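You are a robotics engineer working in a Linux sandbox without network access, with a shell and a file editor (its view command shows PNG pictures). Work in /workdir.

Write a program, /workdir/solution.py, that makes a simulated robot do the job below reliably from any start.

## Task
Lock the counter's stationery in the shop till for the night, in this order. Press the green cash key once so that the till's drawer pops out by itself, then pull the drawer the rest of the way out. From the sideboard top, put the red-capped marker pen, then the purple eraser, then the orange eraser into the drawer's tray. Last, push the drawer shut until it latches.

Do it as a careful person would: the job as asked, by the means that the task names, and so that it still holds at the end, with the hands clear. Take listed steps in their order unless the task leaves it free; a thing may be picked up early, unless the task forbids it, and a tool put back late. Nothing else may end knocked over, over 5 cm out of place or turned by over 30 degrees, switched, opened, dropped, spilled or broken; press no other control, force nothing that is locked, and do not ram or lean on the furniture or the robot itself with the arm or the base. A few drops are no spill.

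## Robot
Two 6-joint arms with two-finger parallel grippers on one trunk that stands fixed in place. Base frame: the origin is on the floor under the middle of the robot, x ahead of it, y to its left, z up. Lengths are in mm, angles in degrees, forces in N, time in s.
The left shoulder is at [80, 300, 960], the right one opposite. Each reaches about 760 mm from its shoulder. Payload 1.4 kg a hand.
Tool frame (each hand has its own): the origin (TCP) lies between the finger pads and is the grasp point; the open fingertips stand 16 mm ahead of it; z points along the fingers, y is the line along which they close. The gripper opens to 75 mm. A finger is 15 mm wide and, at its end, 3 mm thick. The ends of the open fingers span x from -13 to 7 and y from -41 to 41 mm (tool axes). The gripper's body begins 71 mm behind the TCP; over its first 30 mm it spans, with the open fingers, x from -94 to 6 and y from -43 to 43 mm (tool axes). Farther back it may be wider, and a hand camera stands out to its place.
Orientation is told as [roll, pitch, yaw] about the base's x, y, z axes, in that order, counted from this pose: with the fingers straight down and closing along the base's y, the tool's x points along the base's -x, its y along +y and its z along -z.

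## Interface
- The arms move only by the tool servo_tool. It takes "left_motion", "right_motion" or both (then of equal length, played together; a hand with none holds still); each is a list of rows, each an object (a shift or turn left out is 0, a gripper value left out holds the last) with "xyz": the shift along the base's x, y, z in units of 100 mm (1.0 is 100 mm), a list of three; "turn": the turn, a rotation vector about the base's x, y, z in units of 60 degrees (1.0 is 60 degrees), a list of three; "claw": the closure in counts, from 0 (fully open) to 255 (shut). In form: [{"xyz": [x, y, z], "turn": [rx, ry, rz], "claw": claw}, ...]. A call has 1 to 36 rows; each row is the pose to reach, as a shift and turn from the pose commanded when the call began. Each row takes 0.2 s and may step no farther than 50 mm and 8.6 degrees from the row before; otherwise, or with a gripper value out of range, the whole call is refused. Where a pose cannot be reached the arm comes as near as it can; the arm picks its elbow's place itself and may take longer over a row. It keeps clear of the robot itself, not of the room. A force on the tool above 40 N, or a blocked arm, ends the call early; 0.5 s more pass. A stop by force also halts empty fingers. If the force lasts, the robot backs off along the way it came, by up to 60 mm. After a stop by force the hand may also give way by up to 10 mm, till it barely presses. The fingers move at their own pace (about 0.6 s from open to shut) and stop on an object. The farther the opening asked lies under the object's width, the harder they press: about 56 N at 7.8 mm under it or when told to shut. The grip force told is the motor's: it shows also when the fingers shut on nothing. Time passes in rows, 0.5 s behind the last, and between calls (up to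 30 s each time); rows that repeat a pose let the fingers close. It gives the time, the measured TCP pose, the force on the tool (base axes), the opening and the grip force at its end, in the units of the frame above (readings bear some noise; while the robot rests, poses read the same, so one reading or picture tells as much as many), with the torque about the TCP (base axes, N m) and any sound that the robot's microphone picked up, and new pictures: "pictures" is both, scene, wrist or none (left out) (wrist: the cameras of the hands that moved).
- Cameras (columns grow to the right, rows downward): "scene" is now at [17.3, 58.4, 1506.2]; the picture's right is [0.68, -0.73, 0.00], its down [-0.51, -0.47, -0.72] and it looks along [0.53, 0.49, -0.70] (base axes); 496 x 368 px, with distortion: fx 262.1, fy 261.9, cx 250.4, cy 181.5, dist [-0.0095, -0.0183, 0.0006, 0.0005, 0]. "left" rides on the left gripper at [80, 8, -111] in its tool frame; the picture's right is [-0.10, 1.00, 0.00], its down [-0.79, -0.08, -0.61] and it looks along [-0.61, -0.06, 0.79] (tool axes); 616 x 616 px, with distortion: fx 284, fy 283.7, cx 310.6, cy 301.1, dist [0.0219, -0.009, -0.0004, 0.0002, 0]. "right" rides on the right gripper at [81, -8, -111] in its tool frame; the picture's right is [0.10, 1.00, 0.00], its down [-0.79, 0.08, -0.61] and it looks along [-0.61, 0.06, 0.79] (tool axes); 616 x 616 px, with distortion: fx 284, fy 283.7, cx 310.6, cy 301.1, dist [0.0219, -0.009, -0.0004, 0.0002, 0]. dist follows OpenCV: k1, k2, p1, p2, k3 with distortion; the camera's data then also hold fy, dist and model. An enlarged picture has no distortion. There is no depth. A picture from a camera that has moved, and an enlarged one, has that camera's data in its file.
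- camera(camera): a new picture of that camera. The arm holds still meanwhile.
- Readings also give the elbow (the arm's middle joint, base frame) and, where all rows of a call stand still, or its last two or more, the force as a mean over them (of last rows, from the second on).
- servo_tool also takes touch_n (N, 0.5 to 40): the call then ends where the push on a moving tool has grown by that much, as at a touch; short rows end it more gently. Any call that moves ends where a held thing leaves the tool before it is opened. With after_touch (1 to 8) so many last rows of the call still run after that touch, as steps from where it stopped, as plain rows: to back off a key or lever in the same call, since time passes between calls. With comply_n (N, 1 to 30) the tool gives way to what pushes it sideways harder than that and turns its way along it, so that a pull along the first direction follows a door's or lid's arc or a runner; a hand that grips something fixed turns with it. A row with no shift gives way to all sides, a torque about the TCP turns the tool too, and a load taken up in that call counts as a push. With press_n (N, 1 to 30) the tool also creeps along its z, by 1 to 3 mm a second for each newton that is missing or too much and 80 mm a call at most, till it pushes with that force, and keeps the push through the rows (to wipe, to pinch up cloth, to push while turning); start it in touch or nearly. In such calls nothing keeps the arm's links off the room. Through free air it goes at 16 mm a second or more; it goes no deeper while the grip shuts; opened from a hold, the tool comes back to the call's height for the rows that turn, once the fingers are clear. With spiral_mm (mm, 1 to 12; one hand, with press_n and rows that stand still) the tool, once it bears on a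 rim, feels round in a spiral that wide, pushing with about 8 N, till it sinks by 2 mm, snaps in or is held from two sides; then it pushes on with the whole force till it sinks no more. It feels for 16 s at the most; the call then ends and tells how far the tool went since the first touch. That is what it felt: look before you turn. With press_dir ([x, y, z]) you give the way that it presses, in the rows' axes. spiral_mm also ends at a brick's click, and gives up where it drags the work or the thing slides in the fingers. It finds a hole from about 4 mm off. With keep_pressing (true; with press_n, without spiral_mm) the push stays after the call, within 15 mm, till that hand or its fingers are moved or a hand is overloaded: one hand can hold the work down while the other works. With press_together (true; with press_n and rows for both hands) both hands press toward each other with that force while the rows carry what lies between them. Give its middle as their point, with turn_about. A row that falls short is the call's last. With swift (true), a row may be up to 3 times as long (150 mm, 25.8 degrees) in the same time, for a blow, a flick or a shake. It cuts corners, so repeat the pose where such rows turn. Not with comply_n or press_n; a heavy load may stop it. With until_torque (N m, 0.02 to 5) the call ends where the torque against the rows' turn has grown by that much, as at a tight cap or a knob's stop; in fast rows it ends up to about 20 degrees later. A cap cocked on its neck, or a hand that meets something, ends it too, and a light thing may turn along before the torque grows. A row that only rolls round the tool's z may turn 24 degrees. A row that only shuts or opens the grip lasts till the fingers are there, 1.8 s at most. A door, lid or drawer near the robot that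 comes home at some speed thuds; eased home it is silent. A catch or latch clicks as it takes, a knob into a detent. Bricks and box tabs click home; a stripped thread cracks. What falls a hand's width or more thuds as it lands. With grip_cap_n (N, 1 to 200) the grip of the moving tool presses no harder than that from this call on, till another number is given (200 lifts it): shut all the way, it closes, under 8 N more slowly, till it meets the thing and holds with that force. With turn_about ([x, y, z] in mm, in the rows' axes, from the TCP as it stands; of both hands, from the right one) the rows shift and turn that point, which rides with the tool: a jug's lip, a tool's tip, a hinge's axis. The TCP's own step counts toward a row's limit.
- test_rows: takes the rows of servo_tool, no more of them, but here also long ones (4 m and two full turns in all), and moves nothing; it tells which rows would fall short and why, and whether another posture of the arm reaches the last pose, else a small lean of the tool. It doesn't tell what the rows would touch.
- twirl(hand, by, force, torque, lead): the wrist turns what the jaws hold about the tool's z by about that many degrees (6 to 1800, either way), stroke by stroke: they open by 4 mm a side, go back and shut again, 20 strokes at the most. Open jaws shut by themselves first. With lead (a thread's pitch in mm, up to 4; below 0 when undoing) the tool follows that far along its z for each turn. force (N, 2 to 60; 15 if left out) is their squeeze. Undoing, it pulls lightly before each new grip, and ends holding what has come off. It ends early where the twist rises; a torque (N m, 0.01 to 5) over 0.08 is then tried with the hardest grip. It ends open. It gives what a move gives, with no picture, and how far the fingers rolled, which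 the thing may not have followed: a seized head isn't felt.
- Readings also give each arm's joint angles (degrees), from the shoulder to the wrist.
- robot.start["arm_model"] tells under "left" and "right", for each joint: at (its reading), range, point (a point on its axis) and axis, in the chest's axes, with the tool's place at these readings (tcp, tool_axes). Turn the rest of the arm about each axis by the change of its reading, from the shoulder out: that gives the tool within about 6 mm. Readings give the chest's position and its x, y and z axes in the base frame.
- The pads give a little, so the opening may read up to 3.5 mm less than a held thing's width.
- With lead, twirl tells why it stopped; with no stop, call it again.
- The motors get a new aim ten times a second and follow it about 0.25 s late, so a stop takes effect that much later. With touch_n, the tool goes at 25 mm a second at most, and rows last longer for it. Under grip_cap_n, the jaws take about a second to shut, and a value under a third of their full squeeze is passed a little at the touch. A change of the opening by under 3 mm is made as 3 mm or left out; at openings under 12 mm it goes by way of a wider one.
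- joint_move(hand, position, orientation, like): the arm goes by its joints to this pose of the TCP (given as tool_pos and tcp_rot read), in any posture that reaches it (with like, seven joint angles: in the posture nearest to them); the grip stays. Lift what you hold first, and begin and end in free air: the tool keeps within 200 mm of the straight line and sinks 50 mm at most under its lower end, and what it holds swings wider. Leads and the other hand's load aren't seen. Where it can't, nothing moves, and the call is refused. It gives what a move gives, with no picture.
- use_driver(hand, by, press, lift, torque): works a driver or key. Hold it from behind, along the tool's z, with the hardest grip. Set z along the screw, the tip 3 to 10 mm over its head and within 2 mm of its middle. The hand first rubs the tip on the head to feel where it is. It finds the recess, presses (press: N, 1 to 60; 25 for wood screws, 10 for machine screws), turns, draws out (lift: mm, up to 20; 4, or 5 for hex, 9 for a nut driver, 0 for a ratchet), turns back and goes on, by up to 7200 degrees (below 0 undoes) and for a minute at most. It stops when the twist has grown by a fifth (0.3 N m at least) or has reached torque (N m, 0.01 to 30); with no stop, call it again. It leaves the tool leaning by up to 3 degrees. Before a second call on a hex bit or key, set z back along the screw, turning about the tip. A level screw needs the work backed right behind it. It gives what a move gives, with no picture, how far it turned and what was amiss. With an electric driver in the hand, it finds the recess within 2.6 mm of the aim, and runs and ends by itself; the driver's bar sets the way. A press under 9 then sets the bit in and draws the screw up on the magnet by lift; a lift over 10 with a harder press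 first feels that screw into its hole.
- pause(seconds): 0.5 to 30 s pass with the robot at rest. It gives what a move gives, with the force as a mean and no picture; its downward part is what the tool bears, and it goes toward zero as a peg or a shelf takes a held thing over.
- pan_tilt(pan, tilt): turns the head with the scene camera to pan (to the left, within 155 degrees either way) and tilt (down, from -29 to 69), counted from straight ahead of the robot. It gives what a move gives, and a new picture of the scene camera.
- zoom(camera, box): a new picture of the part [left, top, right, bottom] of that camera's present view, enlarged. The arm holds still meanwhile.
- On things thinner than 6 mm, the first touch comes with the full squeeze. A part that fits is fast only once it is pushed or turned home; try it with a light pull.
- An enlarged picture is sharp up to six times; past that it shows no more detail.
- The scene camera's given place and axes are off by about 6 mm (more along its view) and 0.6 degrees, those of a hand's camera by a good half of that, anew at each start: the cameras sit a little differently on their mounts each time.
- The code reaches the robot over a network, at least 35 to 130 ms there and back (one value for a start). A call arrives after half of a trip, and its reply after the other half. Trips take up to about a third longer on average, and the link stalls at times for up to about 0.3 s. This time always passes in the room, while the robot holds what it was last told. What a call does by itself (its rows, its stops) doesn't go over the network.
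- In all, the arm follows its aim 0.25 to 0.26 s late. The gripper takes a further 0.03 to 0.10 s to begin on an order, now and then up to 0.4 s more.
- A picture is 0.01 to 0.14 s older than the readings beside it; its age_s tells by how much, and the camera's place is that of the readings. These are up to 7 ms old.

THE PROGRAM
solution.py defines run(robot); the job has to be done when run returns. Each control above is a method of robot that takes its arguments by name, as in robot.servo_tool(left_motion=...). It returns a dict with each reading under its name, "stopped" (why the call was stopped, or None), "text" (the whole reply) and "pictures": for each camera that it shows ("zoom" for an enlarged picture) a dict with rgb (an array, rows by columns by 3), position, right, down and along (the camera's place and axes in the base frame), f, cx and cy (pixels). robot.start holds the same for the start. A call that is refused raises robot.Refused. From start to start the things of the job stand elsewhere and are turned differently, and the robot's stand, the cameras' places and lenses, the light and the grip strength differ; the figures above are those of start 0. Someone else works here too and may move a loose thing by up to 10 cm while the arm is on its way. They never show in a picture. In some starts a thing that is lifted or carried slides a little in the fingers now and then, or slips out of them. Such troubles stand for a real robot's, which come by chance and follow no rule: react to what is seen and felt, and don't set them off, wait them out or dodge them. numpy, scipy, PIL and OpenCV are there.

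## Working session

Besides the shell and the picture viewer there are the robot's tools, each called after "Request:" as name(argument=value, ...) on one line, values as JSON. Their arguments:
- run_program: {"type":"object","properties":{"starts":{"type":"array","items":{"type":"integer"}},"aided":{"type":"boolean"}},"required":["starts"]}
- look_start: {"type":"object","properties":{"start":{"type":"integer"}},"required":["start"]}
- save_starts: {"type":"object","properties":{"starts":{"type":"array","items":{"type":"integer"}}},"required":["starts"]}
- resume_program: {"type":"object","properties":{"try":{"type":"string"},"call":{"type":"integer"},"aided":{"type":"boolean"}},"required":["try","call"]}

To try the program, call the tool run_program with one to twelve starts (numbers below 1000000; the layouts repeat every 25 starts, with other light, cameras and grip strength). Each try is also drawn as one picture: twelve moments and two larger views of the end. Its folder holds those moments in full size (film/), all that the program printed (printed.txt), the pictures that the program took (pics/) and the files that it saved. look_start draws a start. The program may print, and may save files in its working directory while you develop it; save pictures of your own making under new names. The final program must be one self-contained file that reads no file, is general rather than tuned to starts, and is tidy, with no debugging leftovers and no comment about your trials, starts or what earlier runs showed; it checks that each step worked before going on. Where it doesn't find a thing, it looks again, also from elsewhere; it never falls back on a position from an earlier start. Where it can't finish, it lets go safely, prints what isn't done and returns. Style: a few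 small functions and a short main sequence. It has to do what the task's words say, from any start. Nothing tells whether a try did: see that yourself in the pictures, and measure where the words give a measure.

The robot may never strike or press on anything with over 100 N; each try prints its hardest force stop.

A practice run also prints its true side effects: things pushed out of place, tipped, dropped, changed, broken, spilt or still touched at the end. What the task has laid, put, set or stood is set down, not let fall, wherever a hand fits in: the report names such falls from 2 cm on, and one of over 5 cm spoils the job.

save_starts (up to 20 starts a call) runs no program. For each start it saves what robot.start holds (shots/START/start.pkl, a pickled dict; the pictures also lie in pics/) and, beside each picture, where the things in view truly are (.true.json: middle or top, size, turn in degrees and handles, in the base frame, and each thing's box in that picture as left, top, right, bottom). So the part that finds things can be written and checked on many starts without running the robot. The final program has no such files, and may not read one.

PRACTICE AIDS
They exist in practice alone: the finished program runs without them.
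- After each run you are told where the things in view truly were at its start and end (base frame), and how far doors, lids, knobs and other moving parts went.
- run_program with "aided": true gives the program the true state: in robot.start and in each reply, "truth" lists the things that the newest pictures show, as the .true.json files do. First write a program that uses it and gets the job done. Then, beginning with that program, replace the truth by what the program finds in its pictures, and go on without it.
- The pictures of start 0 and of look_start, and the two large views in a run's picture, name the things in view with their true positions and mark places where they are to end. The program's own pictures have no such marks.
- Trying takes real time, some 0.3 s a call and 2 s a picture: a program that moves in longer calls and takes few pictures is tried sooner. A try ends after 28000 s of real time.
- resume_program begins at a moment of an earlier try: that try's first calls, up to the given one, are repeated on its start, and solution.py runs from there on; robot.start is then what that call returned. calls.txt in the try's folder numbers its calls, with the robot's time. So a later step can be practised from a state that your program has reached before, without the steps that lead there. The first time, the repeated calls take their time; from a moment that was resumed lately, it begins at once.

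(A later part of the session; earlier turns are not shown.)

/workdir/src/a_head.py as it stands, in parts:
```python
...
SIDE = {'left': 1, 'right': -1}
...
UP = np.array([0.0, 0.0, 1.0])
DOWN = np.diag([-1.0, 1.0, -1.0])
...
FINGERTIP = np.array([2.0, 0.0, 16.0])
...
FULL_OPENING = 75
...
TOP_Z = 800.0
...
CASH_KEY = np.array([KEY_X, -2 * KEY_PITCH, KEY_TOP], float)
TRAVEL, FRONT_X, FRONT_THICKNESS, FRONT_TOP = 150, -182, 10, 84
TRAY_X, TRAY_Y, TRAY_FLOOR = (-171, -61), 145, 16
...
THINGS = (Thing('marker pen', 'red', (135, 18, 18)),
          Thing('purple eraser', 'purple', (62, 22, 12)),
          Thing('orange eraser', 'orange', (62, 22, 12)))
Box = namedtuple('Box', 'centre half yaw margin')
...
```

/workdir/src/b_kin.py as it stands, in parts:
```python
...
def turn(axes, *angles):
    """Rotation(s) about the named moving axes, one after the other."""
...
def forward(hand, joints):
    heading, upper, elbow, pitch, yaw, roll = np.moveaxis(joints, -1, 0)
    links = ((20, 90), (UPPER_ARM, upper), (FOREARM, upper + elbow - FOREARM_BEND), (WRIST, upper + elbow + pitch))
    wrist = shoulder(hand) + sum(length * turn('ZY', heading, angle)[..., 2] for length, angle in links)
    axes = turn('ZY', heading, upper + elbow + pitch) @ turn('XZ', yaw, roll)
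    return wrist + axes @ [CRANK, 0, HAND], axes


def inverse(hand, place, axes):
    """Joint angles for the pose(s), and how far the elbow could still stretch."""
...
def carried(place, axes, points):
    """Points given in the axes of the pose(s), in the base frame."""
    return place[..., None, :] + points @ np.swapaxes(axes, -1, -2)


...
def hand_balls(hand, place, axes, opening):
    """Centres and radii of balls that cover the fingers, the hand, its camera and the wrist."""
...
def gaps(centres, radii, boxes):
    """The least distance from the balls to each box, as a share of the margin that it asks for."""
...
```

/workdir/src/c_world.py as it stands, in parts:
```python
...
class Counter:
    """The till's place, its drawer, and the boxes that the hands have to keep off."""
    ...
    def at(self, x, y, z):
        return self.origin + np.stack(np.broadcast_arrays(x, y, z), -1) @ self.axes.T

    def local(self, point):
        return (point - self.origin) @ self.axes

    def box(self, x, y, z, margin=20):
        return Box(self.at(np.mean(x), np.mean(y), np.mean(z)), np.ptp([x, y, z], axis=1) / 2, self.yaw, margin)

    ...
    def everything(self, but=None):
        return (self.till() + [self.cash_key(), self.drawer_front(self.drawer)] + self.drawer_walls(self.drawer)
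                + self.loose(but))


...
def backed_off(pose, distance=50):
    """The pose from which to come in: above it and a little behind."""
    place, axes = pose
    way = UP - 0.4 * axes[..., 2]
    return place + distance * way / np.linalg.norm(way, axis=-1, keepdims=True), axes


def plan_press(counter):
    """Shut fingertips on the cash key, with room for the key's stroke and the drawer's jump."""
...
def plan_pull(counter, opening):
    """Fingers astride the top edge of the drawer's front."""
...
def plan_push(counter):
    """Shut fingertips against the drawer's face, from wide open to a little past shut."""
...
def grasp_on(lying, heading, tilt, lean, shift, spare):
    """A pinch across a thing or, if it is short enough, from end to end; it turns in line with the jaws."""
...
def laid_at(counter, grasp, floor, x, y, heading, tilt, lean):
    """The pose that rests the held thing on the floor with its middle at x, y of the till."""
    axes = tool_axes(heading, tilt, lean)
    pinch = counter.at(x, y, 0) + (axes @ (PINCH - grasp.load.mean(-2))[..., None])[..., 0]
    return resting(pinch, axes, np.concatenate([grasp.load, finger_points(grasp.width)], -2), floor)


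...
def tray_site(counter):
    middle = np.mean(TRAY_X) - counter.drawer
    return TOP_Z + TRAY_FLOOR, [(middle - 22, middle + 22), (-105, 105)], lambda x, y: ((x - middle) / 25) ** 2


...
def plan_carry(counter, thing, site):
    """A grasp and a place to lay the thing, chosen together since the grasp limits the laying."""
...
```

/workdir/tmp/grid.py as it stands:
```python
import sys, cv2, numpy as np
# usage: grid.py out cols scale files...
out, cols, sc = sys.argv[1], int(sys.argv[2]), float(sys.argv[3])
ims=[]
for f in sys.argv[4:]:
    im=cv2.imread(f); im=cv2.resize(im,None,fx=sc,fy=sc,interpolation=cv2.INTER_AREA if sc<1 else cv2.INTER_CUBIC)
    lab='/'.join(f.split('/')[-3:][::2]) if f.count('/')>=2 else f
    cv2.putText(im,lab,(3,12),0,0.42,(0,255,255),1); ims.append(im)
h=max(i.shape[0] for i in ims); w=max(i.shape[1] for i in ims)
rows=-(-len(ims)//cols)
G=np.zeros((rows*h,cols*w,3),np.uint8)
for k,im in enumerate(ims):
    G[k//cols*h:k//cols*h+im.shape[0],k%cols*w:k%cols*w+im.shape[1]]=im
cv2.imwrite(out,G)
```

```bash
cd /workdir; cat > src/e_arm.py <<'EOF'
# ---------------------------------------------------------------- moving an arm

def turn_between(axes, target):
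    return Rotation.from_matrix(target @ axes.T).as_rotvec(degrees=True)


def turned(axes, vector):
    return Rotation.from_rotvec(vector, degrees=True).as_matrix() @ axes


def between(pose, target, step=30):
    """Poses on the straight way to the target, a row's length apart."""
    shift, twist = target[0] - pose[0], turn_between(pose[1], target[1])
    count = int(max(np.linalg.norm(shift) / step, np.linalg.norm(twist) / 7)) + 1
    return [(pose[0] + share * shift, turned(pose[1], share * twist)) for share in np.arange(1, count + 1) / count]


def joint_path(hand, stops):
    """Poses on the way through these joint angles, a row's length apart."""
    poses = []
    for start, end in itertools.pairwise(stops):
        place, axes = forward(hand, np.linspace(start, end, 21))
        rows = max(np.linalg.norm(np.diff(place, axis=0), axis=1).max() / 45,
                   max(np.linalg.norm(turn_between(a, b)) for a, b in itertools.pairwise(axes)) / 8) * 20
        poses += zip(*forward(hand, np.linspace(start, end, int(rows) + 2)[1:]))
    return poses


class Arm:
    """One arm. Its joints are soft, so the pose it is aimed at and the pose it reads are kept apart."""

    def __init__(self, robot, hand):
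        self.robot, self.hand, self.reply = robot, hand, robot.start
        self.aim = self.pose

    @property
    def pose(self):
        axes = Rotation.from_euler('xyz', self.reply[f'{self.hand}_tcp_rot'], degrees=True).as_matrix() @ DOWN
        return np.array(self.reply[f'{self.hand}_tool_pos']), axes

    @property
    def opening(self):
        return self.reply[f'{self.hand}_gripper_width']

    @property
    def clicked(self):
        return 'click' in str(self.reply.get('heard'))

    def play(self, poses, opening=None):
        """Go through the poses; False if the robot ended the move early."""
        for first in range(0, len(poses), 20):
            part = poses[first:first + 20]
            rows = [{'xyz': ((place - self.aim[0]) / 100).tolist(), 'turn': (turn_between(self.aim[1], axes) / 60).tolist()}
                    for place, axes in part]
            if opening is not None:
                rows[0]['claw'] = int(255 * (1 - min(opening / FULL_OPENING, 1)))
            self.reply = self.robot.servo_tool(**{f'{self.hand}_motion': rows})
            self.aim = self.pose if self.reply['stopped'] else part[-1]
            log(self)  #DEV
            if self.reply['stopped']:
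                return False
        return True

    def grip(self, opening):
        self.play([self.aim], opening)

    def line(self, pose, step=30):
        return self.play(between(self.aim, pose, step))

    def shift(self, vector, step=30):
        return self.line((self.aim[0] + vector, self.aim[1]), step)

    def settle(self, pose, within=2.0):
        """Trim the aim until the arm reads this pose."""
        for _ in range(4):
            miss, twist = pose[0] - self.pose[0], turn_between(self.pose[1], pose[1])
            if np.linalg.norm(miss) < within or np.linalg.norm(self.aim[0] + miss - pose[0]) > 20:
                break
            self.line((self.aim[0] + 0.8 * miss, turned(self.aim[1], 0.5 * twist)))

    def feel(self, way, farthest, step=4, until=lambda: False):
        """Creep along the way until the tool no longer follows; False if it met nothing."""
        track = [self.pose[0] @ way]
        for _ in range(int(farthest / step)):
            if not self.play([(self.aim[0] + step * way, self.aim[1])]) or until():
                return True
            track.append(self.pose[0] @ way)
            if len(track) > 2 and track[-1] - track[-3] < 0.4 * step and self.aim[0] @ way - track[-1] > step:
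                return True
        return False

    def travel(self, pose, boxes, opening=None, load=np.empty((0, 3))):
        """Swing to the pose by the joints, leaning back from the shoulder as far as it takes to pass over the boxes."""
        start, end = (inverse(self.hand, *p)[0] for p in (self.aim, pose))
        width = self.opening if opening is None else max(opening, self.opening)
        boxes = boxes + [Box(np.array([0, 0, TOP_Z - 500]), np.array([2000, 2000, 500]), 0, 20)]

        def stops(first, second):
            back = np.array([0, -1, 0, 0, 0, 0])
            return [start] + [q + lift * back for q, lift in ((start, first), (end, second)) if lift] + [end]

        def cost(lifts):
            joints = np.vstack([np.linspace(a, b, 30) for a, b in itertools.pairwise(stops(*lifts))])
            place, axes = forward(self.hand, joints)
            centres, radii = hand_balls(self.hand, place, axes, width)
            share = gaps(np.concatenate([centres, carried(place, axes, load)], 1), np.r_[radii, np.zeros(len(load))], boxes)
            wanted = np.minimum(np.minimum(share[0], share[-1]), 1.5)
            return np.maximum(wanted - share.min(0), 0).sum() + sum(lifts) / 150

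        lifts = min(itertools.product((0, 4, 8, 14, 22, 32), repeat=2), key=cost)
        print('   travel', lifts, round(cost(lifts) - sum(lifts) / 150, 2))  #DEV
        return self.play(joint_path(self.hand, stops(*lifts)), opening)

    def park(self, boxes):
        """Out to the side and clear of the head camera's view."""
        return self.travel(forward(self.hand, np.array([85 * SIDE[self.hand], -10, 90, 80, 0, 0])), boxes)

    def picture(self):
        return self.robot.camera(camera=self.hand)['pictures'][self.hand]


EOF
cat > src/z_dev.py <<'EOF'
np.set_printoptions(suppress=True, precision=1, linewidth=200)
def log(a):
    r = a.reply
    print(f"    {r['t']:.0f}s {a.hand[0]} at {a.pose[0]} err {a.pose[0] - a.aim[0]} {np.linalg.norm(turn_between(a.aim[1], a.pose[1])):.1f} F {r[a.hand + '_ft_force']} w {a.opening}", r['stopped'] or '', r.get('heard', ''))


EOF
cat > tmp/aided.py <<'EOF'
def project(p, P):
    d = np.array(P, float) - p['position']
    return np.array([p['cx'] + p['f'] * d @ p['right'] / (d @ p['along']), p['cy'] + p['f'] * d @ p['down'] / (d @ p['along'])])
def zoom(robot, p, P, half):
    c = project(p, P); h = half * p['f'] / np.linalg.norm(P - p['position'])
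    return robot.zoom(camera='scene', box=[int(c[0] - h * 4 / 3), int(c[1] - h), int(c[0] + h * 4 / 3), int(c[1] + h)])
def true(r, name): return [t for t in r['truth'] if t['name'] == name]
def snap(arm, tag):
    r = arm.robot.camera(camera=arm.hand)
    print('SNAP', tag, arm.hand, arm.pose[0].tolist(), np.round(arm.pose[1], 4).tolist(), [(t['name'], t['centre'], t.get('yaw', t.get('now')), t.get('tilt')) for t in r['truth'] if t['name'] in ('eraser', 'marker pen', 'till drawer')])
def run(robot):
    k, d = true(robot.start, 'cash till key')[0], true(robot.start, 'till drawer')[0]
    yaw = np.degrees(np.arctan2(-d['axis'][1], -d['axis'][0]))
    c = Counter(np.array(k['handles'][0]) - turn('Z', yaw) @ CASH_KEY, yaw)
    c.clutter = [c.box((16, 184), (265, 515), (0, 95)), c.box((-10, 16), (378, 402), (20, 52), 12), c.box((-132, -108), (348, 372), (0, 2), 4)]
    arms = {h: Arm(robot, h) for h in SIDE}
    for a in arms.values():
        a.shift(100 * UP); a.park(c.everything())
    t = c.at(-130, 130, 0) - [35, 0, 1498]
    p = robot.pan_tilt(pan=float(np.degrees(np.arctan2(t[1], t[0]))), tilt=float(np.degrees(np.arctan2(-t[2], np.hypot(*t[:2])))))['pictures']['scene']
    zoom(robot, p, c.at(-70, 0, 130), 130); zoom(robot, p, c.at(-180, 0, 50), 170)
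    r = zoom(robot, p, c.at(-50, 340, 0), 190)
    for T, t in zip(THINGS, true(r, 'marker pen') + true(r, 'eraser')):
        c.things[T] = Box(np.array(t['centre']), np.array(T.size) / 2, t['yaw'], 10)
    plan, pose = plan_press(c); a = arms[plan.hand]; print('PRESS', plan)
    a.travel(backed_off(pose), c.everything(), 0); a.settle(backed_off(pose)); snap(a, 'key')
    near = (pose[0] + 12 * UP, pose[1]); a.line(near, 15); a.settle(near)
    a.feel(-UP, 40, until=lambda: a.clicked)
    a.line(backed_off(pose)); c.drawer = TRAVEL; a.park(c.everything())
    c.drawer = true(zoom(robot, p, c.at(-230, 0, 50), 170), 'till drawer')[0]['now']
    plan, pose = plan_pull(c, 45); a = arms[plan.hand]; print('PULL', plan, c.drawer)
    a.travel(backed_off(pose), c.everything(), 45); a.settle(backed_off(pose)); snap(a, 'pull')
    a.line(pose, 15); a.settle(pose); a.grip(0)
    a.shift(-(TRAVEL - c.drawer - 10) * c.axes[:, 0], 12); a.feel(-c.axes[:, 0], 60, 5)
    print('pulled', c.local(a.pose[0] + a.pose[1] @ FINGERTIP))
    a.line(a.pose); a.grip(35); a.line(backed_off(a.aim)); c.drawer = TRAVEL; a.park(c.everything())
    print('drawer', true(zoom(robot, p, c.at(-260, 0, 50), 170), 'till drawer')[0]['now'])
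    for T in THINGS:
        site = tray_site(c); plan = plan_carry(c, T, site); a = arms[plan.hand]; print('CARRY', T.name, plan)
        for o in arms.values():
            if o is not a: o.park(c.everything())
        g = grasp_on(c.things[T], *plan.values[:5])
        a.travel(backed_off(g.pose), c.everything(), g.opening); a.settle(backed_off(g.pose)); snap(a, 'hover ' + T.name)
        near = (g.pose[0] + 10 * UP, g.pose[1]); a.line(near, 15); a.settle(near); snap(a, 'near')
        a.feel(-UP, 36); print('touch at', a.pose[0] - g.pose[0]); a.grip(0); a.line(backed_off(g.pose), 15); snap(a, 'held')
        if a.opening < 5: print('MISSED'); continue
        pose = laid_at(c, g, site[0], *plan.values[5:]); above = (pose[0] + 80 * UP, pose[1])
        if not a.travel(above, c.everything(T), load=g.load): continue
        a.settle(above); snap(a, 'above')
        near = (pose[0] + 12 * UP, pose[1]); a.line(near, 15); a.settle(near); a.feel(-UP, 36); print('laid at', a.pose[0] - pose[0])
        a.grip(a.opening + 14); a.line(above, 20); snap(a, 'laid')
        c.things[T] = Box(c.at(*plan.values[5:7], TRAY_FLOOR + T.size[2] / 2), np.array(T.size) / 2, plan.values[7] + 90 * (g.width > 50), 10)
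    a.park(c.everything()); zoom(robot, p, c.at(-260, 0, 50), 170)
    plan, pose = plan_push(c); a = arms[plan.hand]; print('PUSH', plan); way = c.axes[:, 0]
    before = (pose[0] - 35 * way, pose[1])
    a.travel((before[0] + 70 * UP, pose[1]), c.everything(), 0); a.line(before); a.settle(before)
    a.shift((35 + c.drawer - 15) * way, 15)
    a.feel(way, 80, 6, until=lambda: a.clicked); print('pushed', c.local(a.pose[0] + a.pose[1] @ FINGERTIP))
    a.shift(-60 * way); c.drawer = 0; a.park(c.everything()); zoom(robot, p, c.at(-260, 0, 50), 170)
EOF
cat src/a_head.py src/z_dev.py src/b_kin.py src/c_world.py src/e_arm.py tmp/aided.py > solution.py; python3 -c "import solution"
```

```text
(no output)
```

Request:
run_program(starts=[4], aided=true)

```text
start 4: the program ran to its end; ended at 202 s after 156 calls; force stops 0; side effects: none; picture: runs/006_start4/film.png
truly, at the start (base frame, mm): cash till key middle [660.0, -182.0, 934.0], slid to -0.0 (shut 0.0, open 4.0); till drawer middle [676.0, -70.0, 832.0], slid to 0.0 (shut 0.0, open 150.0); marker pen middle [563.0, 326.0, 809.0], turned -86.0 degrees; eraser middle [675.0, 212.0, 806.0], turned -41.0 degrees; eraser middle [696.0, 283.0, 806.0], turned 48.0 degrees; coin middle [610.0, 290.0, 801.0], turned -90.0 degrees; clear till key middle [660.0, -126.0, 934.0], slid to -0.0 (shut 0.0, open 4.0); bag of carded red buttons middle [570.0, -575.0, 765.0], turned -86.0 degrees; one pound fifty till key middle [660.0, -70.0, 934.0], slid to -0.0 (shut 0.0, open 4.0); twenty pence till key middle [660.0, 42.0, 934.0], slid to -0.0 (shut 0.0, open 4.0); fifty pence till key middle [660.0, -14.0, 934.0], slid to -0.0 (shut 0.0, open 4.0); top sideboard drawer middle [682.0, 410.0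, 630.0], slid to 0.0 (shut 0.0, open 308.0); cash box lid middle [828.0, 320.0, 876.0], turned to -0.0 degrees (shut 0.0, open 105.0); shop till middle [730.0, -70.0, 902.0], turned -90.0 degrees; cash box middle [830.0, 320.0, 826.0], turned -90.0 degrees
truly, at the end (base frame, mm): cash till key middle [660.0, -182.0, 934.0], slid to -0.0 (shut 0.0, open 4.0); till drawer middle [676.0, -70.0, 832.0], slid to -0.0 (shut 0.0, open 150.0); marker pen middle [619.0, 7.0, 824.0], turned -95.0 degrees; till coin tray top [617.0, -70.0, 816.0], turned -90.0 degrees; eraser middle [605.0, -119.0, 822.0], turned -92.0 degrees; eraser middle [591.0, -13.0, 822.0], turned -103.0 degrees
truly, parts that move: cash till key slides from 0 (shut) to 4 (open) mm: -0 at the start, -0 to 3.9 on the way, -0 at the end; till drawer slides from 0 (shut) to 150 (open) mm: 0 at the start, 0 to 150 on the way, -0 at the end; clear till key slides from 0 (shut) to 4 (open) mm: -0 at the start, -0 to -0 on the way, -0 at the end; one pound fifty till key slides from 0 (shut) to 4 (open) mm: -0 at the start, -0 to -0 on the way, -0 at the end; twenty pence till key slides from 0 (shut) to 4 (open) mm: -0 at the start, -0 to -0 on the way, -0 at the end; fifty pence till key slides from 0 (shut) to 4 (open) mm: -0 at the start, -0 to -0 on the way, -0 at the end; top sideboard drawer slides from 0 (shut) to 308 (open) mm: 0 at the start, 0 to 0 on the way, 0 at the end; cash box lid turns from 0 (shut) to 105 (open) degrees: -0 at the start, -0 to -0 on the way, -0 at the end
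.6] 0.7 F [1.1, -0.9, 2.2] w 20.8  
    163s l at [455.4  -9.  850.9] err [ 1.  -1.2  6.6] 0.6 F [0.8, -0.7, 0.0] w 20.8  
    164s l at [455.3  -9.5 849.8] err [ 0.9 -1.7  9.5] 0.7 F [0.9, -1.1, 2.7] w 20.8  
    164s l at [455.4 -11.4 849.3] err [ 1.  -3.6 13. ] 1.2 F [4.1, -1.1, 4.5] w 20.8  
    165s l at [455.8 -11.7 848.8] err [ 1.4 -3.9 16.5] 1.5 F [1.7, -0.6, 5.5] w 20.8  
laid at [ 0.4 -2.3 -2.1]
    166s l at [457.  -12.  845.5] err [ 2.6 -4.2 13.2] 1.5 F [0.8, 0.3, 2.8] w 34.8  
    168s l at [454.   -6.7 922.7] err [-1.4  2.7 -8.2] 1.1 F [0.3, -0.5, -1.7] w 34.8  
SNAP laid left [454.0, -6.7, 922.7] [[0.7002, 0.6859, -0.1982], [0.5471, -0.6938, -0.4683], [-0.4586, 0.2195, -0.8611]] [('till drawer', [526.0, -70.0, 832.0], 150.0, None), ('marker pen', [471.0, 7.0, 824.0], -95.0, 54), ('eraser', [457.0, -119.0, 822.0], -92.0, 0), ('eraser', [444.0, -23.0, 831.0], -129.0, 23)]
   travel (0, 0) 0.0
    173s l at [ 279.7  540.7 1056.4] err [ 1.9  0.3 -1. ] 0.5 F [1.5, 1.3, 0.2] w 34.8  
    175s l at [  83.3  547.2 1081.9] err [1.9 2.1 1.1] 0.7 F [1.2, 0.1, -1.7] w 34.8  
PUSH Plan(cost=np.float64(0.1562821328000521), hand='left', values=array([-0. , -0. , 56.7]))
   travel (0, 0) 0.0
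    181s l at [465.1 156.6 970.5] err [-3.6  0.2  1.2] 0.2 F [-1.8, 1.3, 0.7] w 0.0  
    182s l at [351.9 -70.3 939.8] err [ 1.2 -0.3  4.3] 0.5 F [-0.8, 4.6, 0.9] w 0.0  
    184s l at [351.5 -71.6 872.6] err [ 0.8 -1.6  7.1] 0.7 F [-1.2, -0.3, 2.2] w 0.0  
    185s l at [351.  -70.4 865.4] err [ 0.9 -1.6  5.7] 0.8 F [0.3, -0.9, 2.1] w 0.0  
    188s l at [505.5 -72.7 852.4] err [-14.6  -3.9  -7.3] 3.1 F [-6.4, 3.5, 0.4] w 0.0  
    188s l at [509.8 -73.7 851.9] err [-16.3  -4.9  -7.8] 3.4 F [-11.1, 7.6, 0.9] w 0.0  
    189s l at [514.  -73.7 850.7] err [-18.1  -4.9  -9. ] 3.7 F [-5.8, 1.6, -0.8] w 0.0  
    190s l at [519.  -73.7 850.5] err [-19.1  -4.9  -9.2] 4.0 F [-9.7, 6.8, 0.5] w 0.0  
    191s l at [524.  -74.4 849.4] err [-20.1  -5.6 -10.3] 4.3 F [-10.3, 6.3, -0.1] w 0.0  
    192s l at [528.4 -74.9 848.3] err [-21.7  -6.1 -11.4] 4.5 F [-8.8, 4.0, 0.0] w 0.0  
    193s l at [532.1 -74.5 846.1] err [-24.   -5.7 -13.6] 5.3 F [-12.4, 7.6, -0.1] w 0.0  click
pushed [-186.4   -4.7   34.8]
    194s l at [494.4 -69.7 854. ] err [-1.7 -0.9 -5.7] 1.2 F [5.4, -7.7, -1.7] w 0.0  
   travel (8, 4) 0.0
    199s l at [ 388.2  540.4 1045.4] err [ 4.2  0.9 -3.3] 0.3 F [6.0, 2.7, 3.3] w 0.0  
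    202s l at [  82.   545.5 1083.5] err [0.6 0.4 2.7] 0.9 F [1.1, 1.6, 4.0] w 0.0
```

```bash
cd /workdir; grep -v "^SNAP" runs/006_start4/printed.txt | sed -n '8,108p' | cut -c1-130 | sed 's/  */ /g'
```

```text
 travel (0, 0) 0.0
 16s r at [ 608.1 -311.9 1019.6] err [-4.2 1.7 0. ] 0.4 F [-12.6, 0.0, -5.9] w 0.0 
 18s r at [ 636.7 -186.5 1001.4] err [-2.6 -0.4 2. ] 0.3 F [-13.4, -3.3, -4.7] w 0.0 
 19s r at [ 638.6 -184.8 1000.1] err [-2.9 0.9 2.2] 0.3 F [-13.7, -3.3, -5.3] w 0.0 
 20s r at [ 649.8 -182.6 970.7] err [-0.2 1.4 8.1] 0.7 F [6.5, 1.5, 3.1] w 0.0 
 21s r at [ 649.8 -183.4 963.9] err [-0.4 1.7 7.7] 0.7 F [3.9, 1.5, 2.7] w 0.0 
 22s r at [ 650. -183.7 960.1] err [-0.2 1.4 7.9] 0.6 F [5.2, 1.5, 4.3] w 0.0 
 22s r at [ 651.1 -183.4 957. ] err [0.9 1.7 8.8] 0.9 F [6.1, 1.0, 4.4] w 0.0 click
 24s r at [ 637.9 -185.6 984.2] err [ -1.4 0.5 -15.2] 1.5 F [-7.0, -1.3, -4.3] w 0.0 
 travel (0, 0) 0.0
 28s r at [ 150.7 -583.1 1080.6] err [ 1.9 -2. 0.1] 0.7 F [3.6, -4.0, 3.8] w 0.0 
 30s r at [ 82.9 -548. 1080.6] err [ 1.5 -2.9 -0.2] 0.5 F [0.6, -0.9, 0.9] w 0.0 
PULL Plan(cost=np.float64(0.006784204114626589), hand='right', values=array([-2.1, 0.3, 12.9, -0.2])) 102.3
 travel (0, 0) 0.0
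 35s r at [ 468.7 -158.2 954.8] err [-1.6 -0.4 1.6] 0.6 F [-7.1, -2.9, -2.7] w 44.7 
 36s r at [452. -77.7 934.3] err [ 1.4 -0.7 2.4] 0.5 F [-8.9, -5.6, -3.6] w 44.7 
 37s r at [451.3 -76.1 934.1] err [1.8 0.3 4. ] 0.7 F [2.0, 0.1, 1.1] w 44.7 
 38s r at [449.8 -77.3 930. ] err [ 0.9 -0.2 1.7] 0.5 F [2.2, 1.6, 1.7] w 44.7 
 39s r at [449.8 -77.3 929.9] err [ 0.3 -0.5 0. ] 0.6 F [-0.9, 0.3, -0.3] w 44.7 
 40s r at [451. -77.3 932.6] err [ 0.9 -0.8 1.1] 0.5 F [-8.0, -3.0, -2.8] w 44.7 
 41s r at [451.8 -73.8 887.6] err [ 1.2 -0. 5.6] 0.8 F [3.1, 1.1, 2.8] w 44.7 
 42s r at [450.5 -73.6 882.4] err [0.8 0.1 4.8] 0.6 F [-0.5, -0.5, 1.0] w 44.7 
 44s r at [452.2 -73. 882.5] err [2.5 0.7 4.9] 1.2 F [3.4, 2.7, 2.5] w 15.9 
 45s r at [417.5 -72.8 883. ] err [5.5 0.9 5.4] 1.5 F [8.8, 6.3, 3.8] w 15.9 
 46s r at [412.2 -72.9 882.7] err [5.2 0.8 5.1] 1.5 F [5.5, 3.2, 3.2] w 15.9 
 47s r at [407.7 -72.6 882.7] err [5.7 1.1 5.1] 1.4 F [5.3, 2.8, 4.0] w 15.9 
 48s r at [404.8 -72.6 882.9] err [7.8 1.1 5.3] 1.8 F [5.6, 3.3, 3.9] w 15.6 
 48s r at [404.4 -72.5 882.8] err [12.4 1.2 5.2] 2.6 F [8.4, 2.9, 5.3] w 15.9 
 49s r at [404. -72.2 883. ] err [17. 1.5 5.4] 3.4 F [9.4, 2.3, 3.1] w 15.9 
pulled [-325.2 -0.2 67. ]
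 50s r at [405.2 -73.1 882.7] err [ 1.2 -0.9 -0.3] 0.2 F [-2.6, -2.1, -1.0] w 15.9 
 51s r at [405.1 -72.9 882.8] err [ 1.1 -0.7 -0.2] 0.2 F [0.2, -0.1, -0.6] w 34.8 
 52s r at [403. -76.3 925.3] err [-0.3 -0.5 -7.6] 0.7 F [0.2, 0.0, -2.2] w 34.8 
 travel (0, 0) 0.0
 57s r at [ 132.4 -556.4 1071.8] err [ 2. -4. -0.3] 0.6 F [1.3, -3.3, 1.9] w 34.8 
 58s r at [ 81.6 -547.8 1081.4] err [ 0.2 -2.7 0.6] 0.7 F [-0.2, 0.2, 0.4] w 34.8 
drawer 150.0
CARRY marker pen Plan(cost=np.float64(0.414704693029722), hand='left', values=array([ -84.6, 21.7, 3.3, -0. , 36. , -262.
 travel (0, 0) 0.0
 61s r at [ 81.5 -547.8 1081.4] err [ 0.1 -2.7 0.6] 0.7 F [0.3, -1.1, 0.4] w 34.8 
 travel (0, 0) 0.0
 66s l at [534.9 401.7 900.2] err [-0. 1.8 2.4] 0.8 F [-2.8, -1.0, 1.4] w 55.1 
 67s l at [561.4 337.2 869.6] err [0.7 0.7 2.2] 0.5 F [-12.1, -2.5, -2.1] w 55.1 
 68s l at [561.7 336.5 868.5] err [1.5 0.6 2.8] 0.6 F [-2.2, 0.0, 0.6] w 55.1 
 69s l at [565.1 334.2 835.1] err [3.1 3. 7.4] 0.9 F [1.3, 0.9, 3.1] w 55.1 
 70s l at [561.2 332.1 826.1] err [1.7 3.3 4.2] 0.5 F [-4.3, -0.9, 0.8] w 55.1 
 71s l at [560.5 331.4 826.3] err [0.3 3.3 3.1] 0.4 F [-13.6, -1.2, 0.2] w 55.1 
 72s l at [562.8 331.6 828.6] err [1.4 3.6 4.3] 0.6 F [-6.9, -0.6, -0.1] w 55.1 
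 73s l at [563.8 331.7 827.5] err [2.4 3.7 7.2] 0.8 F [-3.1, -1.2, 0.4] w 55.1 
 74s l at [563.2 331.4 823.3] err [1.8 3.4 7. ] 0.7 F [5.7, 1.6, 0.5] w 55.1 
 75s l at [564. 331.7 819.7] err [2.6 3.7 7.4] 0.8 F [-2.8, 0.1, 1.5] w 55.1 
 76s l at [564.2 331.4 818.4] err [ 2.8 3.4 10.1] 0.8 F [-2.5, 0.5, 4.1] w 55.1 
 76s l at [564.3 331.4 818.4] err [ 2.9 3.4 14.1] 0.9 F [3.3, 2.1, 4.2] w 55.1 
touch at [2.3 0.2 0.7]
 78s l at [560.3 331. 816.9] err [-1.1 3. 12.6] 0.2 F [-4.4, 1.1, 3.9] w 16.9 
 79s l at [558.3 334.6 856.6] err [ -2.4 -1.9 -10.8] 1.4 F [-6.3, -1.7, -3.6] w 16.9 
 travel (8, 8) 0.0
 83s l at [468.8 -5.8 915.7] err [1.9 1.1 1.3] 0.4 F [1.4, -0.6, 0.4] w 16.9 
 84s l at [467.6 -6.7 915.6] err [2.2 1. 2.3] 0.3 F [-0.5, 0.3, 0.2] w 16.9 
 85s l at [475.5 -4.8 866.1] err [ 8.6 2.1 19.7] 2.6 F [-3.7, 0.3, 6.0] w 16.6 
 86s l at [476.3 -6.1 866. ] err [ 9.4 0.8 23.6] 3.0 F [2.0, -1.2, 6.5] w 16.6 
 87s l at [477.1 -6.9 864.4] err [10.2 -0. 26. ] 3.4 F [-0.2, 0.0, 6.6] w 16.6 
 88s l at [478.4 -7. 862.9] err [11.5 -0.1 28.5] 3.7 F [4.7, -3.2, 7.4] w 16.6 
 89s l at [480.1 -7.2 861.6] err [13.2 -0.3 31.2] 4.0 F [1.5, -1.7, 8.6] w 16.6 
 90s l at [480.7 -7.7 858.7] err [13.8 -0.8 32.3] 4.4 F [0.5, -1.3, 8.0] w 16.6 
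 90s l at [481.7 -7.9 856.6] err [14.8 -1. 34.2] 4.6 F [2.5, -2.7, 9.4] w 16.6 
 91s l at [482.3 -8.7 854.7] err [15.4 -1.8 36.3] 4.9 F [0.9, -0.8, 8.7] w 16.6 
 92s l at [483.5 -10. 849.3] err [16.6 -3.1 34.9] 5.0 F [-0.3, -0.7, 8.4] w 16.6 
 93s l at [484.2 -11.4 843.6] err [17.3 -4.5 33.2] 5.0 F [3.8, -2.4, 8.5] w 16.6 
laid at [17.3 -4.5 9.2]
 94s l at [478.6 -11.6 836.7] err [11.7 -4.7 26.3] 3.9 F [-2.5, 2.7, 6.3] w 30.7 
 96s l at [466.7 -5.1 905.8] err [-0.2 1.8 -8.6] 0.7 F [-5.9, 4.2, -2.8] w 30.7 
CARRY purple eraser Plan(cost=np.float64(0.8806309022272758), hand='left', values=array([ -41.3, 42.9, 0.4, 0. , 35.8, -
 travel (0, 0) 0.0
 99s r at [ 81. -547.2 1081. ] err [-0.4 -2.1 0.2] 0.6 F [0.6, -1.5, 1.1] w 34.8 
 travel (4, 14) 0.0
 102s l at [662.7 222.8 870. ] err [ 0.3 -0.1 5.2] 0.4 F [-16.5, -0.1, -0.9] w 58.5 
 103s l at [664.2 223.4 870.6] err [2.1 0.4 9.9] 0.9 F [0.4, -0.2, 0.9] w 58.5 
 104s l at [661.3 223.1 861. ] err [0.6 0.4 5. ] 0.6 F [-0.2, 0.6, 1.0] w 58.5 
 105s l at [661.2 222.9 861.3] err [-0.4 0.4 2.2] 0.7 F [-4.5, 0.3, -0.4] w 58.5 
 106s l at [663.5 223.7 866.6] err [1. 1.1 4.7] 0.8 F [-17.1, 0.7, -1.3] w 58.5 
 107s l at [672. 217.2 836.3] err [ 1.8 1. 10.4] 0.7 F [-2.0, -0.3, 1.4] w 58.5 
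 108s l at [670.7 216.4 826.6] err [2. 1. 9.] 0.7 F [2.0, 1.3, 1.3] w 58.5 
 109s l at [671.7 215.8 824.9] err [ 3. 0.4 11.3] 1.0 F [0.1, 0.1, 2.6] w 58.5 
 110s l at [671.5 215.8 820.3] err [ 2.8 0.4 10.7] 0.9 F [-1.0, -0.1, 2.1] w 58.5 
 110s l at [671.4 216. 817.5] err [ 2.7 0.6 11.9] 0.9 F [5.4, 0.4, 3.1] w 58.8 
 111s l at [671.4 216.2 817.3] err [ 2.7 0.8 15.7] 0.9 F [7.4, -0.4, 3.1] w 58.8 
 112s l at [671.4 216.1 816.6] err [ 2.7 0.7 19. ] 1.1 F [0.0, 1.0, 5.5] w 58.8 
touch at [ 1.2 -0.1 0.7]
 113s l at [674.3 214.2 816.9] err [ 5.6 -1.2 19.3] 2.2 F [0.4, -0.1, 3.2] w 20.8 
 115s l at [658.9 219.3 851.6] err [ -3.5 -3.6 -13.2] 1.8 F [-6.9, -0.3, -2.9] w 20.8 
 travel (14, 4) 0.0
 119s l at [ 462.5 -115. 916.1] err [-1. -0.8 3.7] 0.3 F [-11.6, 8.9, -2.4] w 20.8 
 120s l at [ 464.4 -113.9 913.7] err [ 0. -0.3 4.3] 0.4 F [-8.7, 5.1, -1.3] w 20.8 
 122s l at [ 464.6 -114.8 852.2] err [ 1.1 -0.6 7.8] 0.3 F [0.6, -0.8, 1.1] w 20.8 
 123s l at [ 463.3 -114.1 845.9] err [ 0.6 -0.4 7.8] 0.5 F [0.3, -0.1, 1.3] w 20.8 
 124s l at [ 463.7 -114.8 841.8] err [ 1. -1.1 7.7] 0.6 F [-0.5, -0.5, 1.7] w 20.8 
 124s l at [ 463.1 -114.6 836.5] err [ 0.4 -0.9 6.4] 0.5 F [1.0, -0.4, 2.1] w 20.8 
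 125s l at [ 464.6 -115.3 835.9] err [ 1.9 -1.6 9.8] 0.8 F [-3.2, 1.9, 3.0] w 20.8 
 126s l at [ 465.5 -116.2 836.1] err [ 2.8 -2.5 14. ] 1.3 F [3.2, -2.3, 3.2] w 20.8 
laid at [ 2. -2. 3.7]
```

View /workdir/runs/006_start4/film.png

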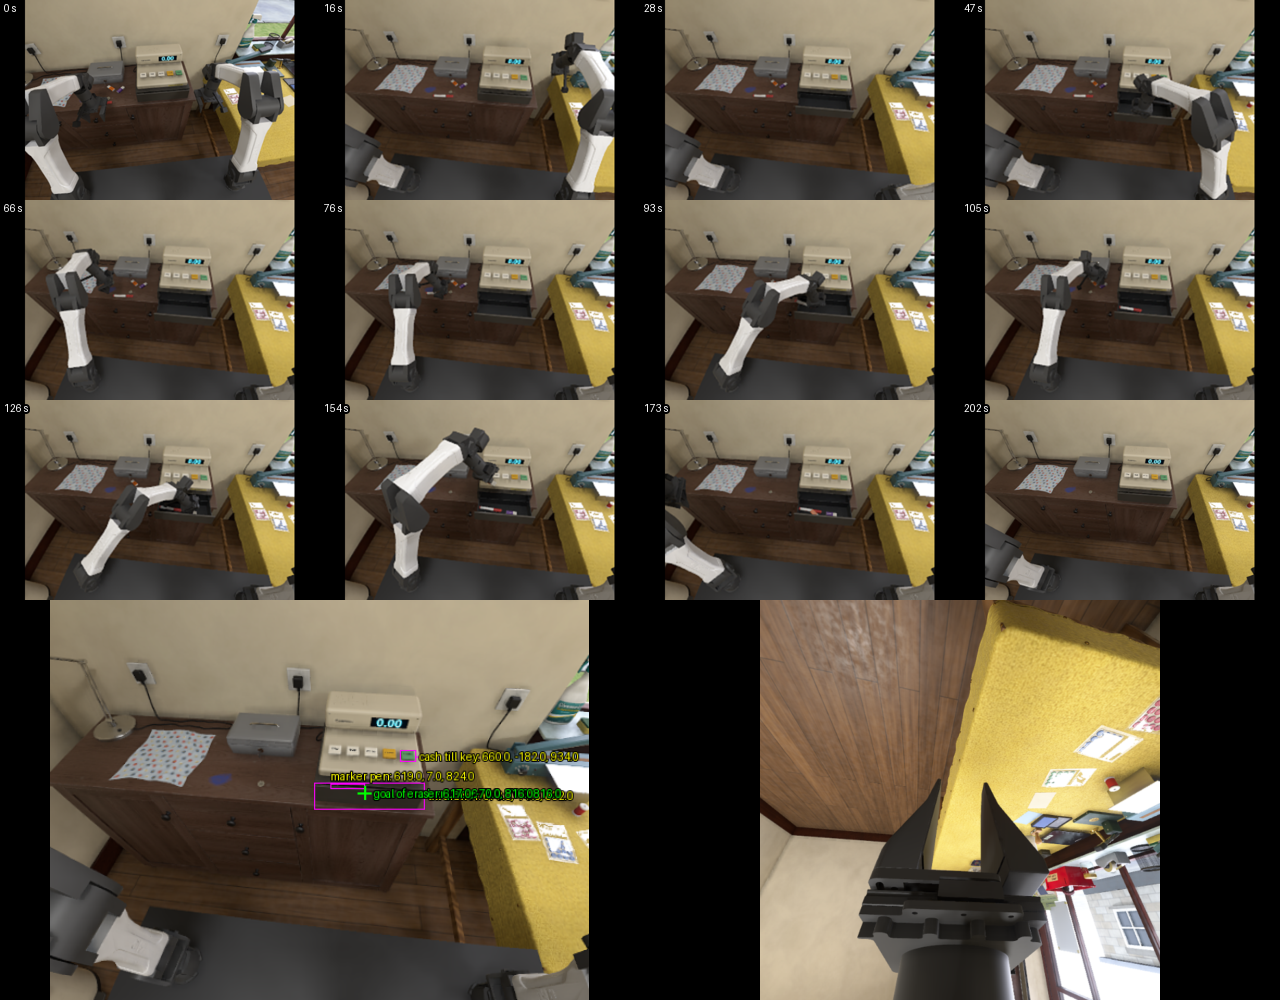

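```bash
cd /workdir; R=runs/006_start4/pics; ls $R/*.png | xargs -n1 basename | tr '\n' ' '; F=$(ls $R/*_left.png $R/*_right.png | grep -v 000_ | sort); python3 tmp/grid.py tmp/a.png 6 0.5 $F
```

```text
000_left.png 000_right.png 000_scene.png 006_scene.png 007_zoom.png 008_zoom.png 009_zoom.png 014_right.png 024_zoom.png 032_right.png 051_zoom.png 057_left.png 063_left.png 072_left.png 076_left.png 091_left.png 100_left.png 103_left.png 112_left.png 116_left.png 126_left.png 133_left.png 139_left.png 145_left.png 150_left.png 162_left.png 166_zoom.png 183_zoom.png 
```

View /workdir/tmp/a.png

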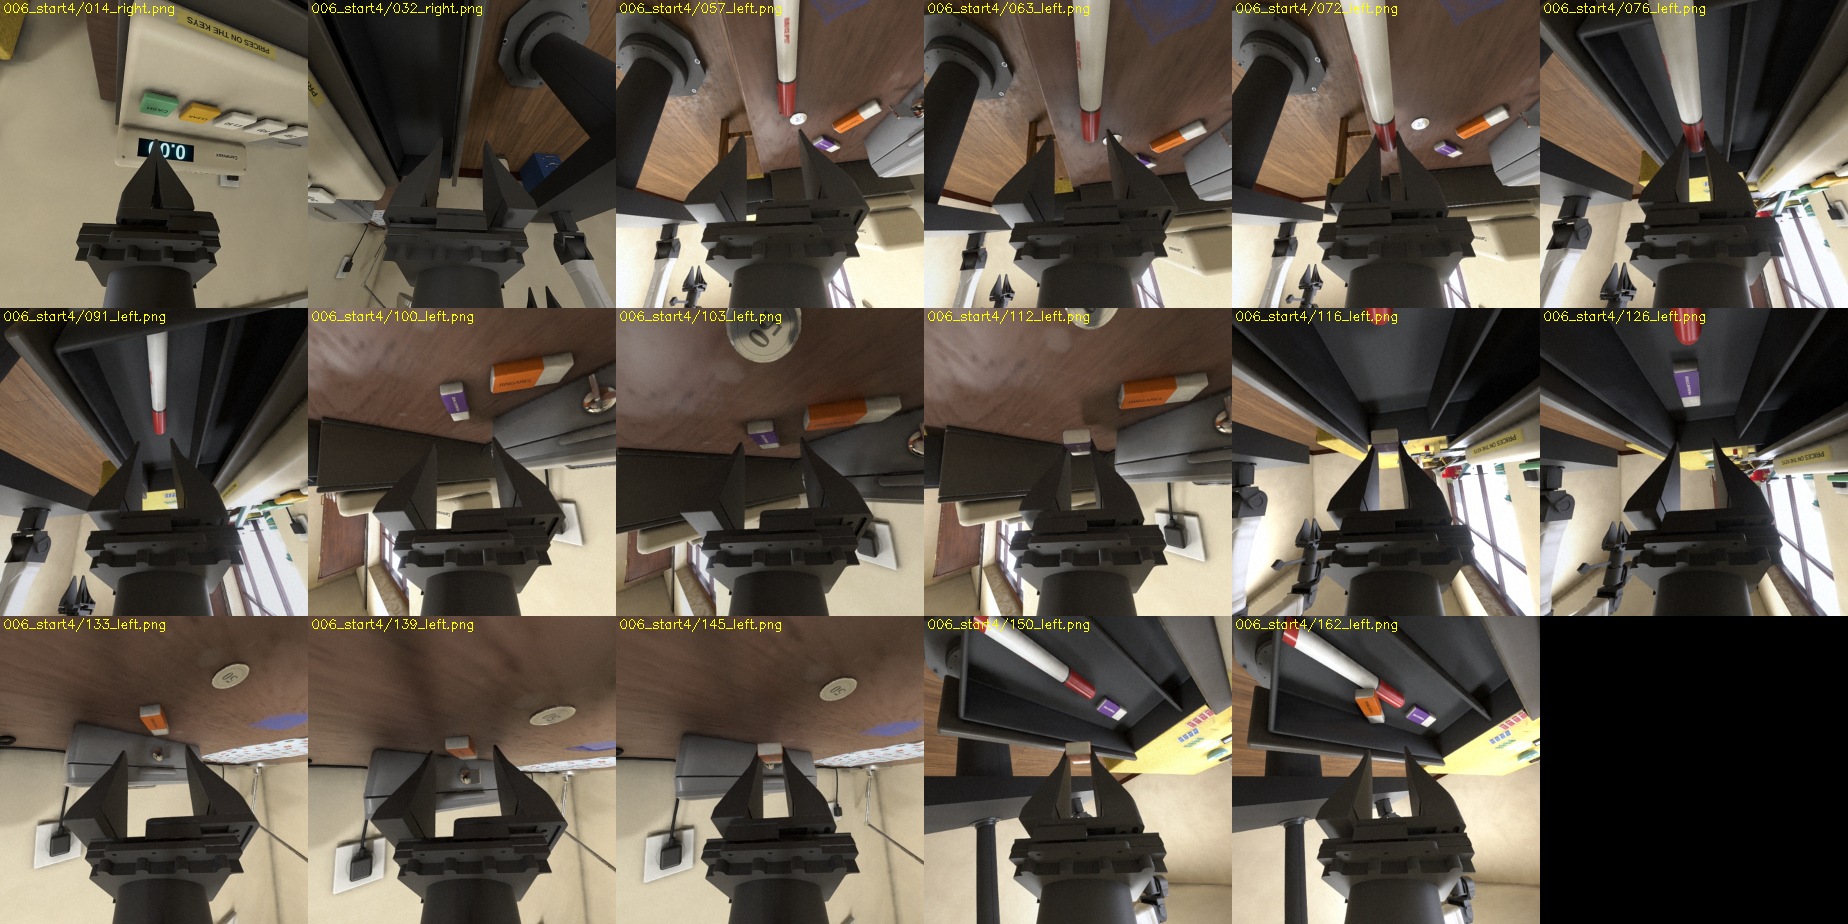

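```bash
cd /workdir
cat > src/z_dev.py <<'EOF'
np.set_printoptions(suppress=True, precision=1, linewidth=250)
import builtins
def print(*a):
    with open('log.txt', 'a') as f: builtins.print(*a, file=f)
def log(a):
    r = a.reply
    print(f"    {r['t']:.0f}s {a.hand[0]} at {a.pose[0]} err {a.pose[0] - a.aim[0]} {np.linalg.norm(turn_between(a.aim[1], a.pose[1])):.1f} F {r[a.hand + '_ft_force']} w {a.opening}", r['stopped'] or '', r.get('heard', ''))
    with open('joints.txt', 'a') as f: builtins.print(a.hand, r['t'], *inverse(a.hand, *a.aim)[0].round(2), *inverse(a.hand, *a.pose)[0].round(2), file=f)


EOF
python3 - <<'EOF'
s=open('src/e_arm.py').read()
a=s.index("    def feel("); b=s.index("    def travel(")
s=s[:a]+'''    def feel(self, through, way, farthest, step=4, until=lambda: False):
        """Creep along the line through that point until the tool no longer follows; False if it met nothing."""
        track = [self.pose[0] @ way]
        for _ in range(int(farthest / step)):
            aside = through - self.pose[0]
            aside -= way * (aside @ way)
            if not self.play([(self.aim[0] + step * way + np.clip(0.6 * aside, -2.5, 2.5), self.aim[1])]) or until():
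                return True
            track.append(self.pose[0] @ way)
            if len(track) > 2 and track[-1] - track[-3] < 0.4 * step and self.aim[0] @ way - track[-1] > 2 * step:
                return True
        return False

'''+s[b:]
open('src/e_arm.py','w').write(s)
s=open('tmp/aided.py').read()
s=s.replace("a.feel(-UP, 40, until","a.feel(pose[0], -UP, 40, until").replace("a.feel(-c.axes[:, 0], 60, 5)","a.feel(a.pose[0], -c.axes[:, 0], 60, 5)")
s=s.replace("a.line(near, 15); a.settle(near); snap(a, 'near')\n        a.feel(-UP, 36)","a.line(near, 15)\n        a.feel(g.pose[0], -UP, 48)")
s=s.replace("a.line(near, 15); a.settle(near); a.feel(-UP, 36)","a.line(near, 15); a.feel(pose[0], -UP, 48)").replace("a.feel(way, 80, 6, until=lambda: a.clicked)","a.feel(pose[0], way, 80, 6, until=lambda: a.clicked)")
s=s.replace("a.line(near, 15); a.settle(near)\n    a.feel","a.line(near, 15)\n    a.feel")
open('tmp/aided.py','w').write(s)
EOF
cat src/a_head.py src/z_dev.py src/b_kin.py src/c_world.py src/e_arm.py tmp/aided.py > solution.py; python3 -c "import solution"
```

```text
(no output)
```

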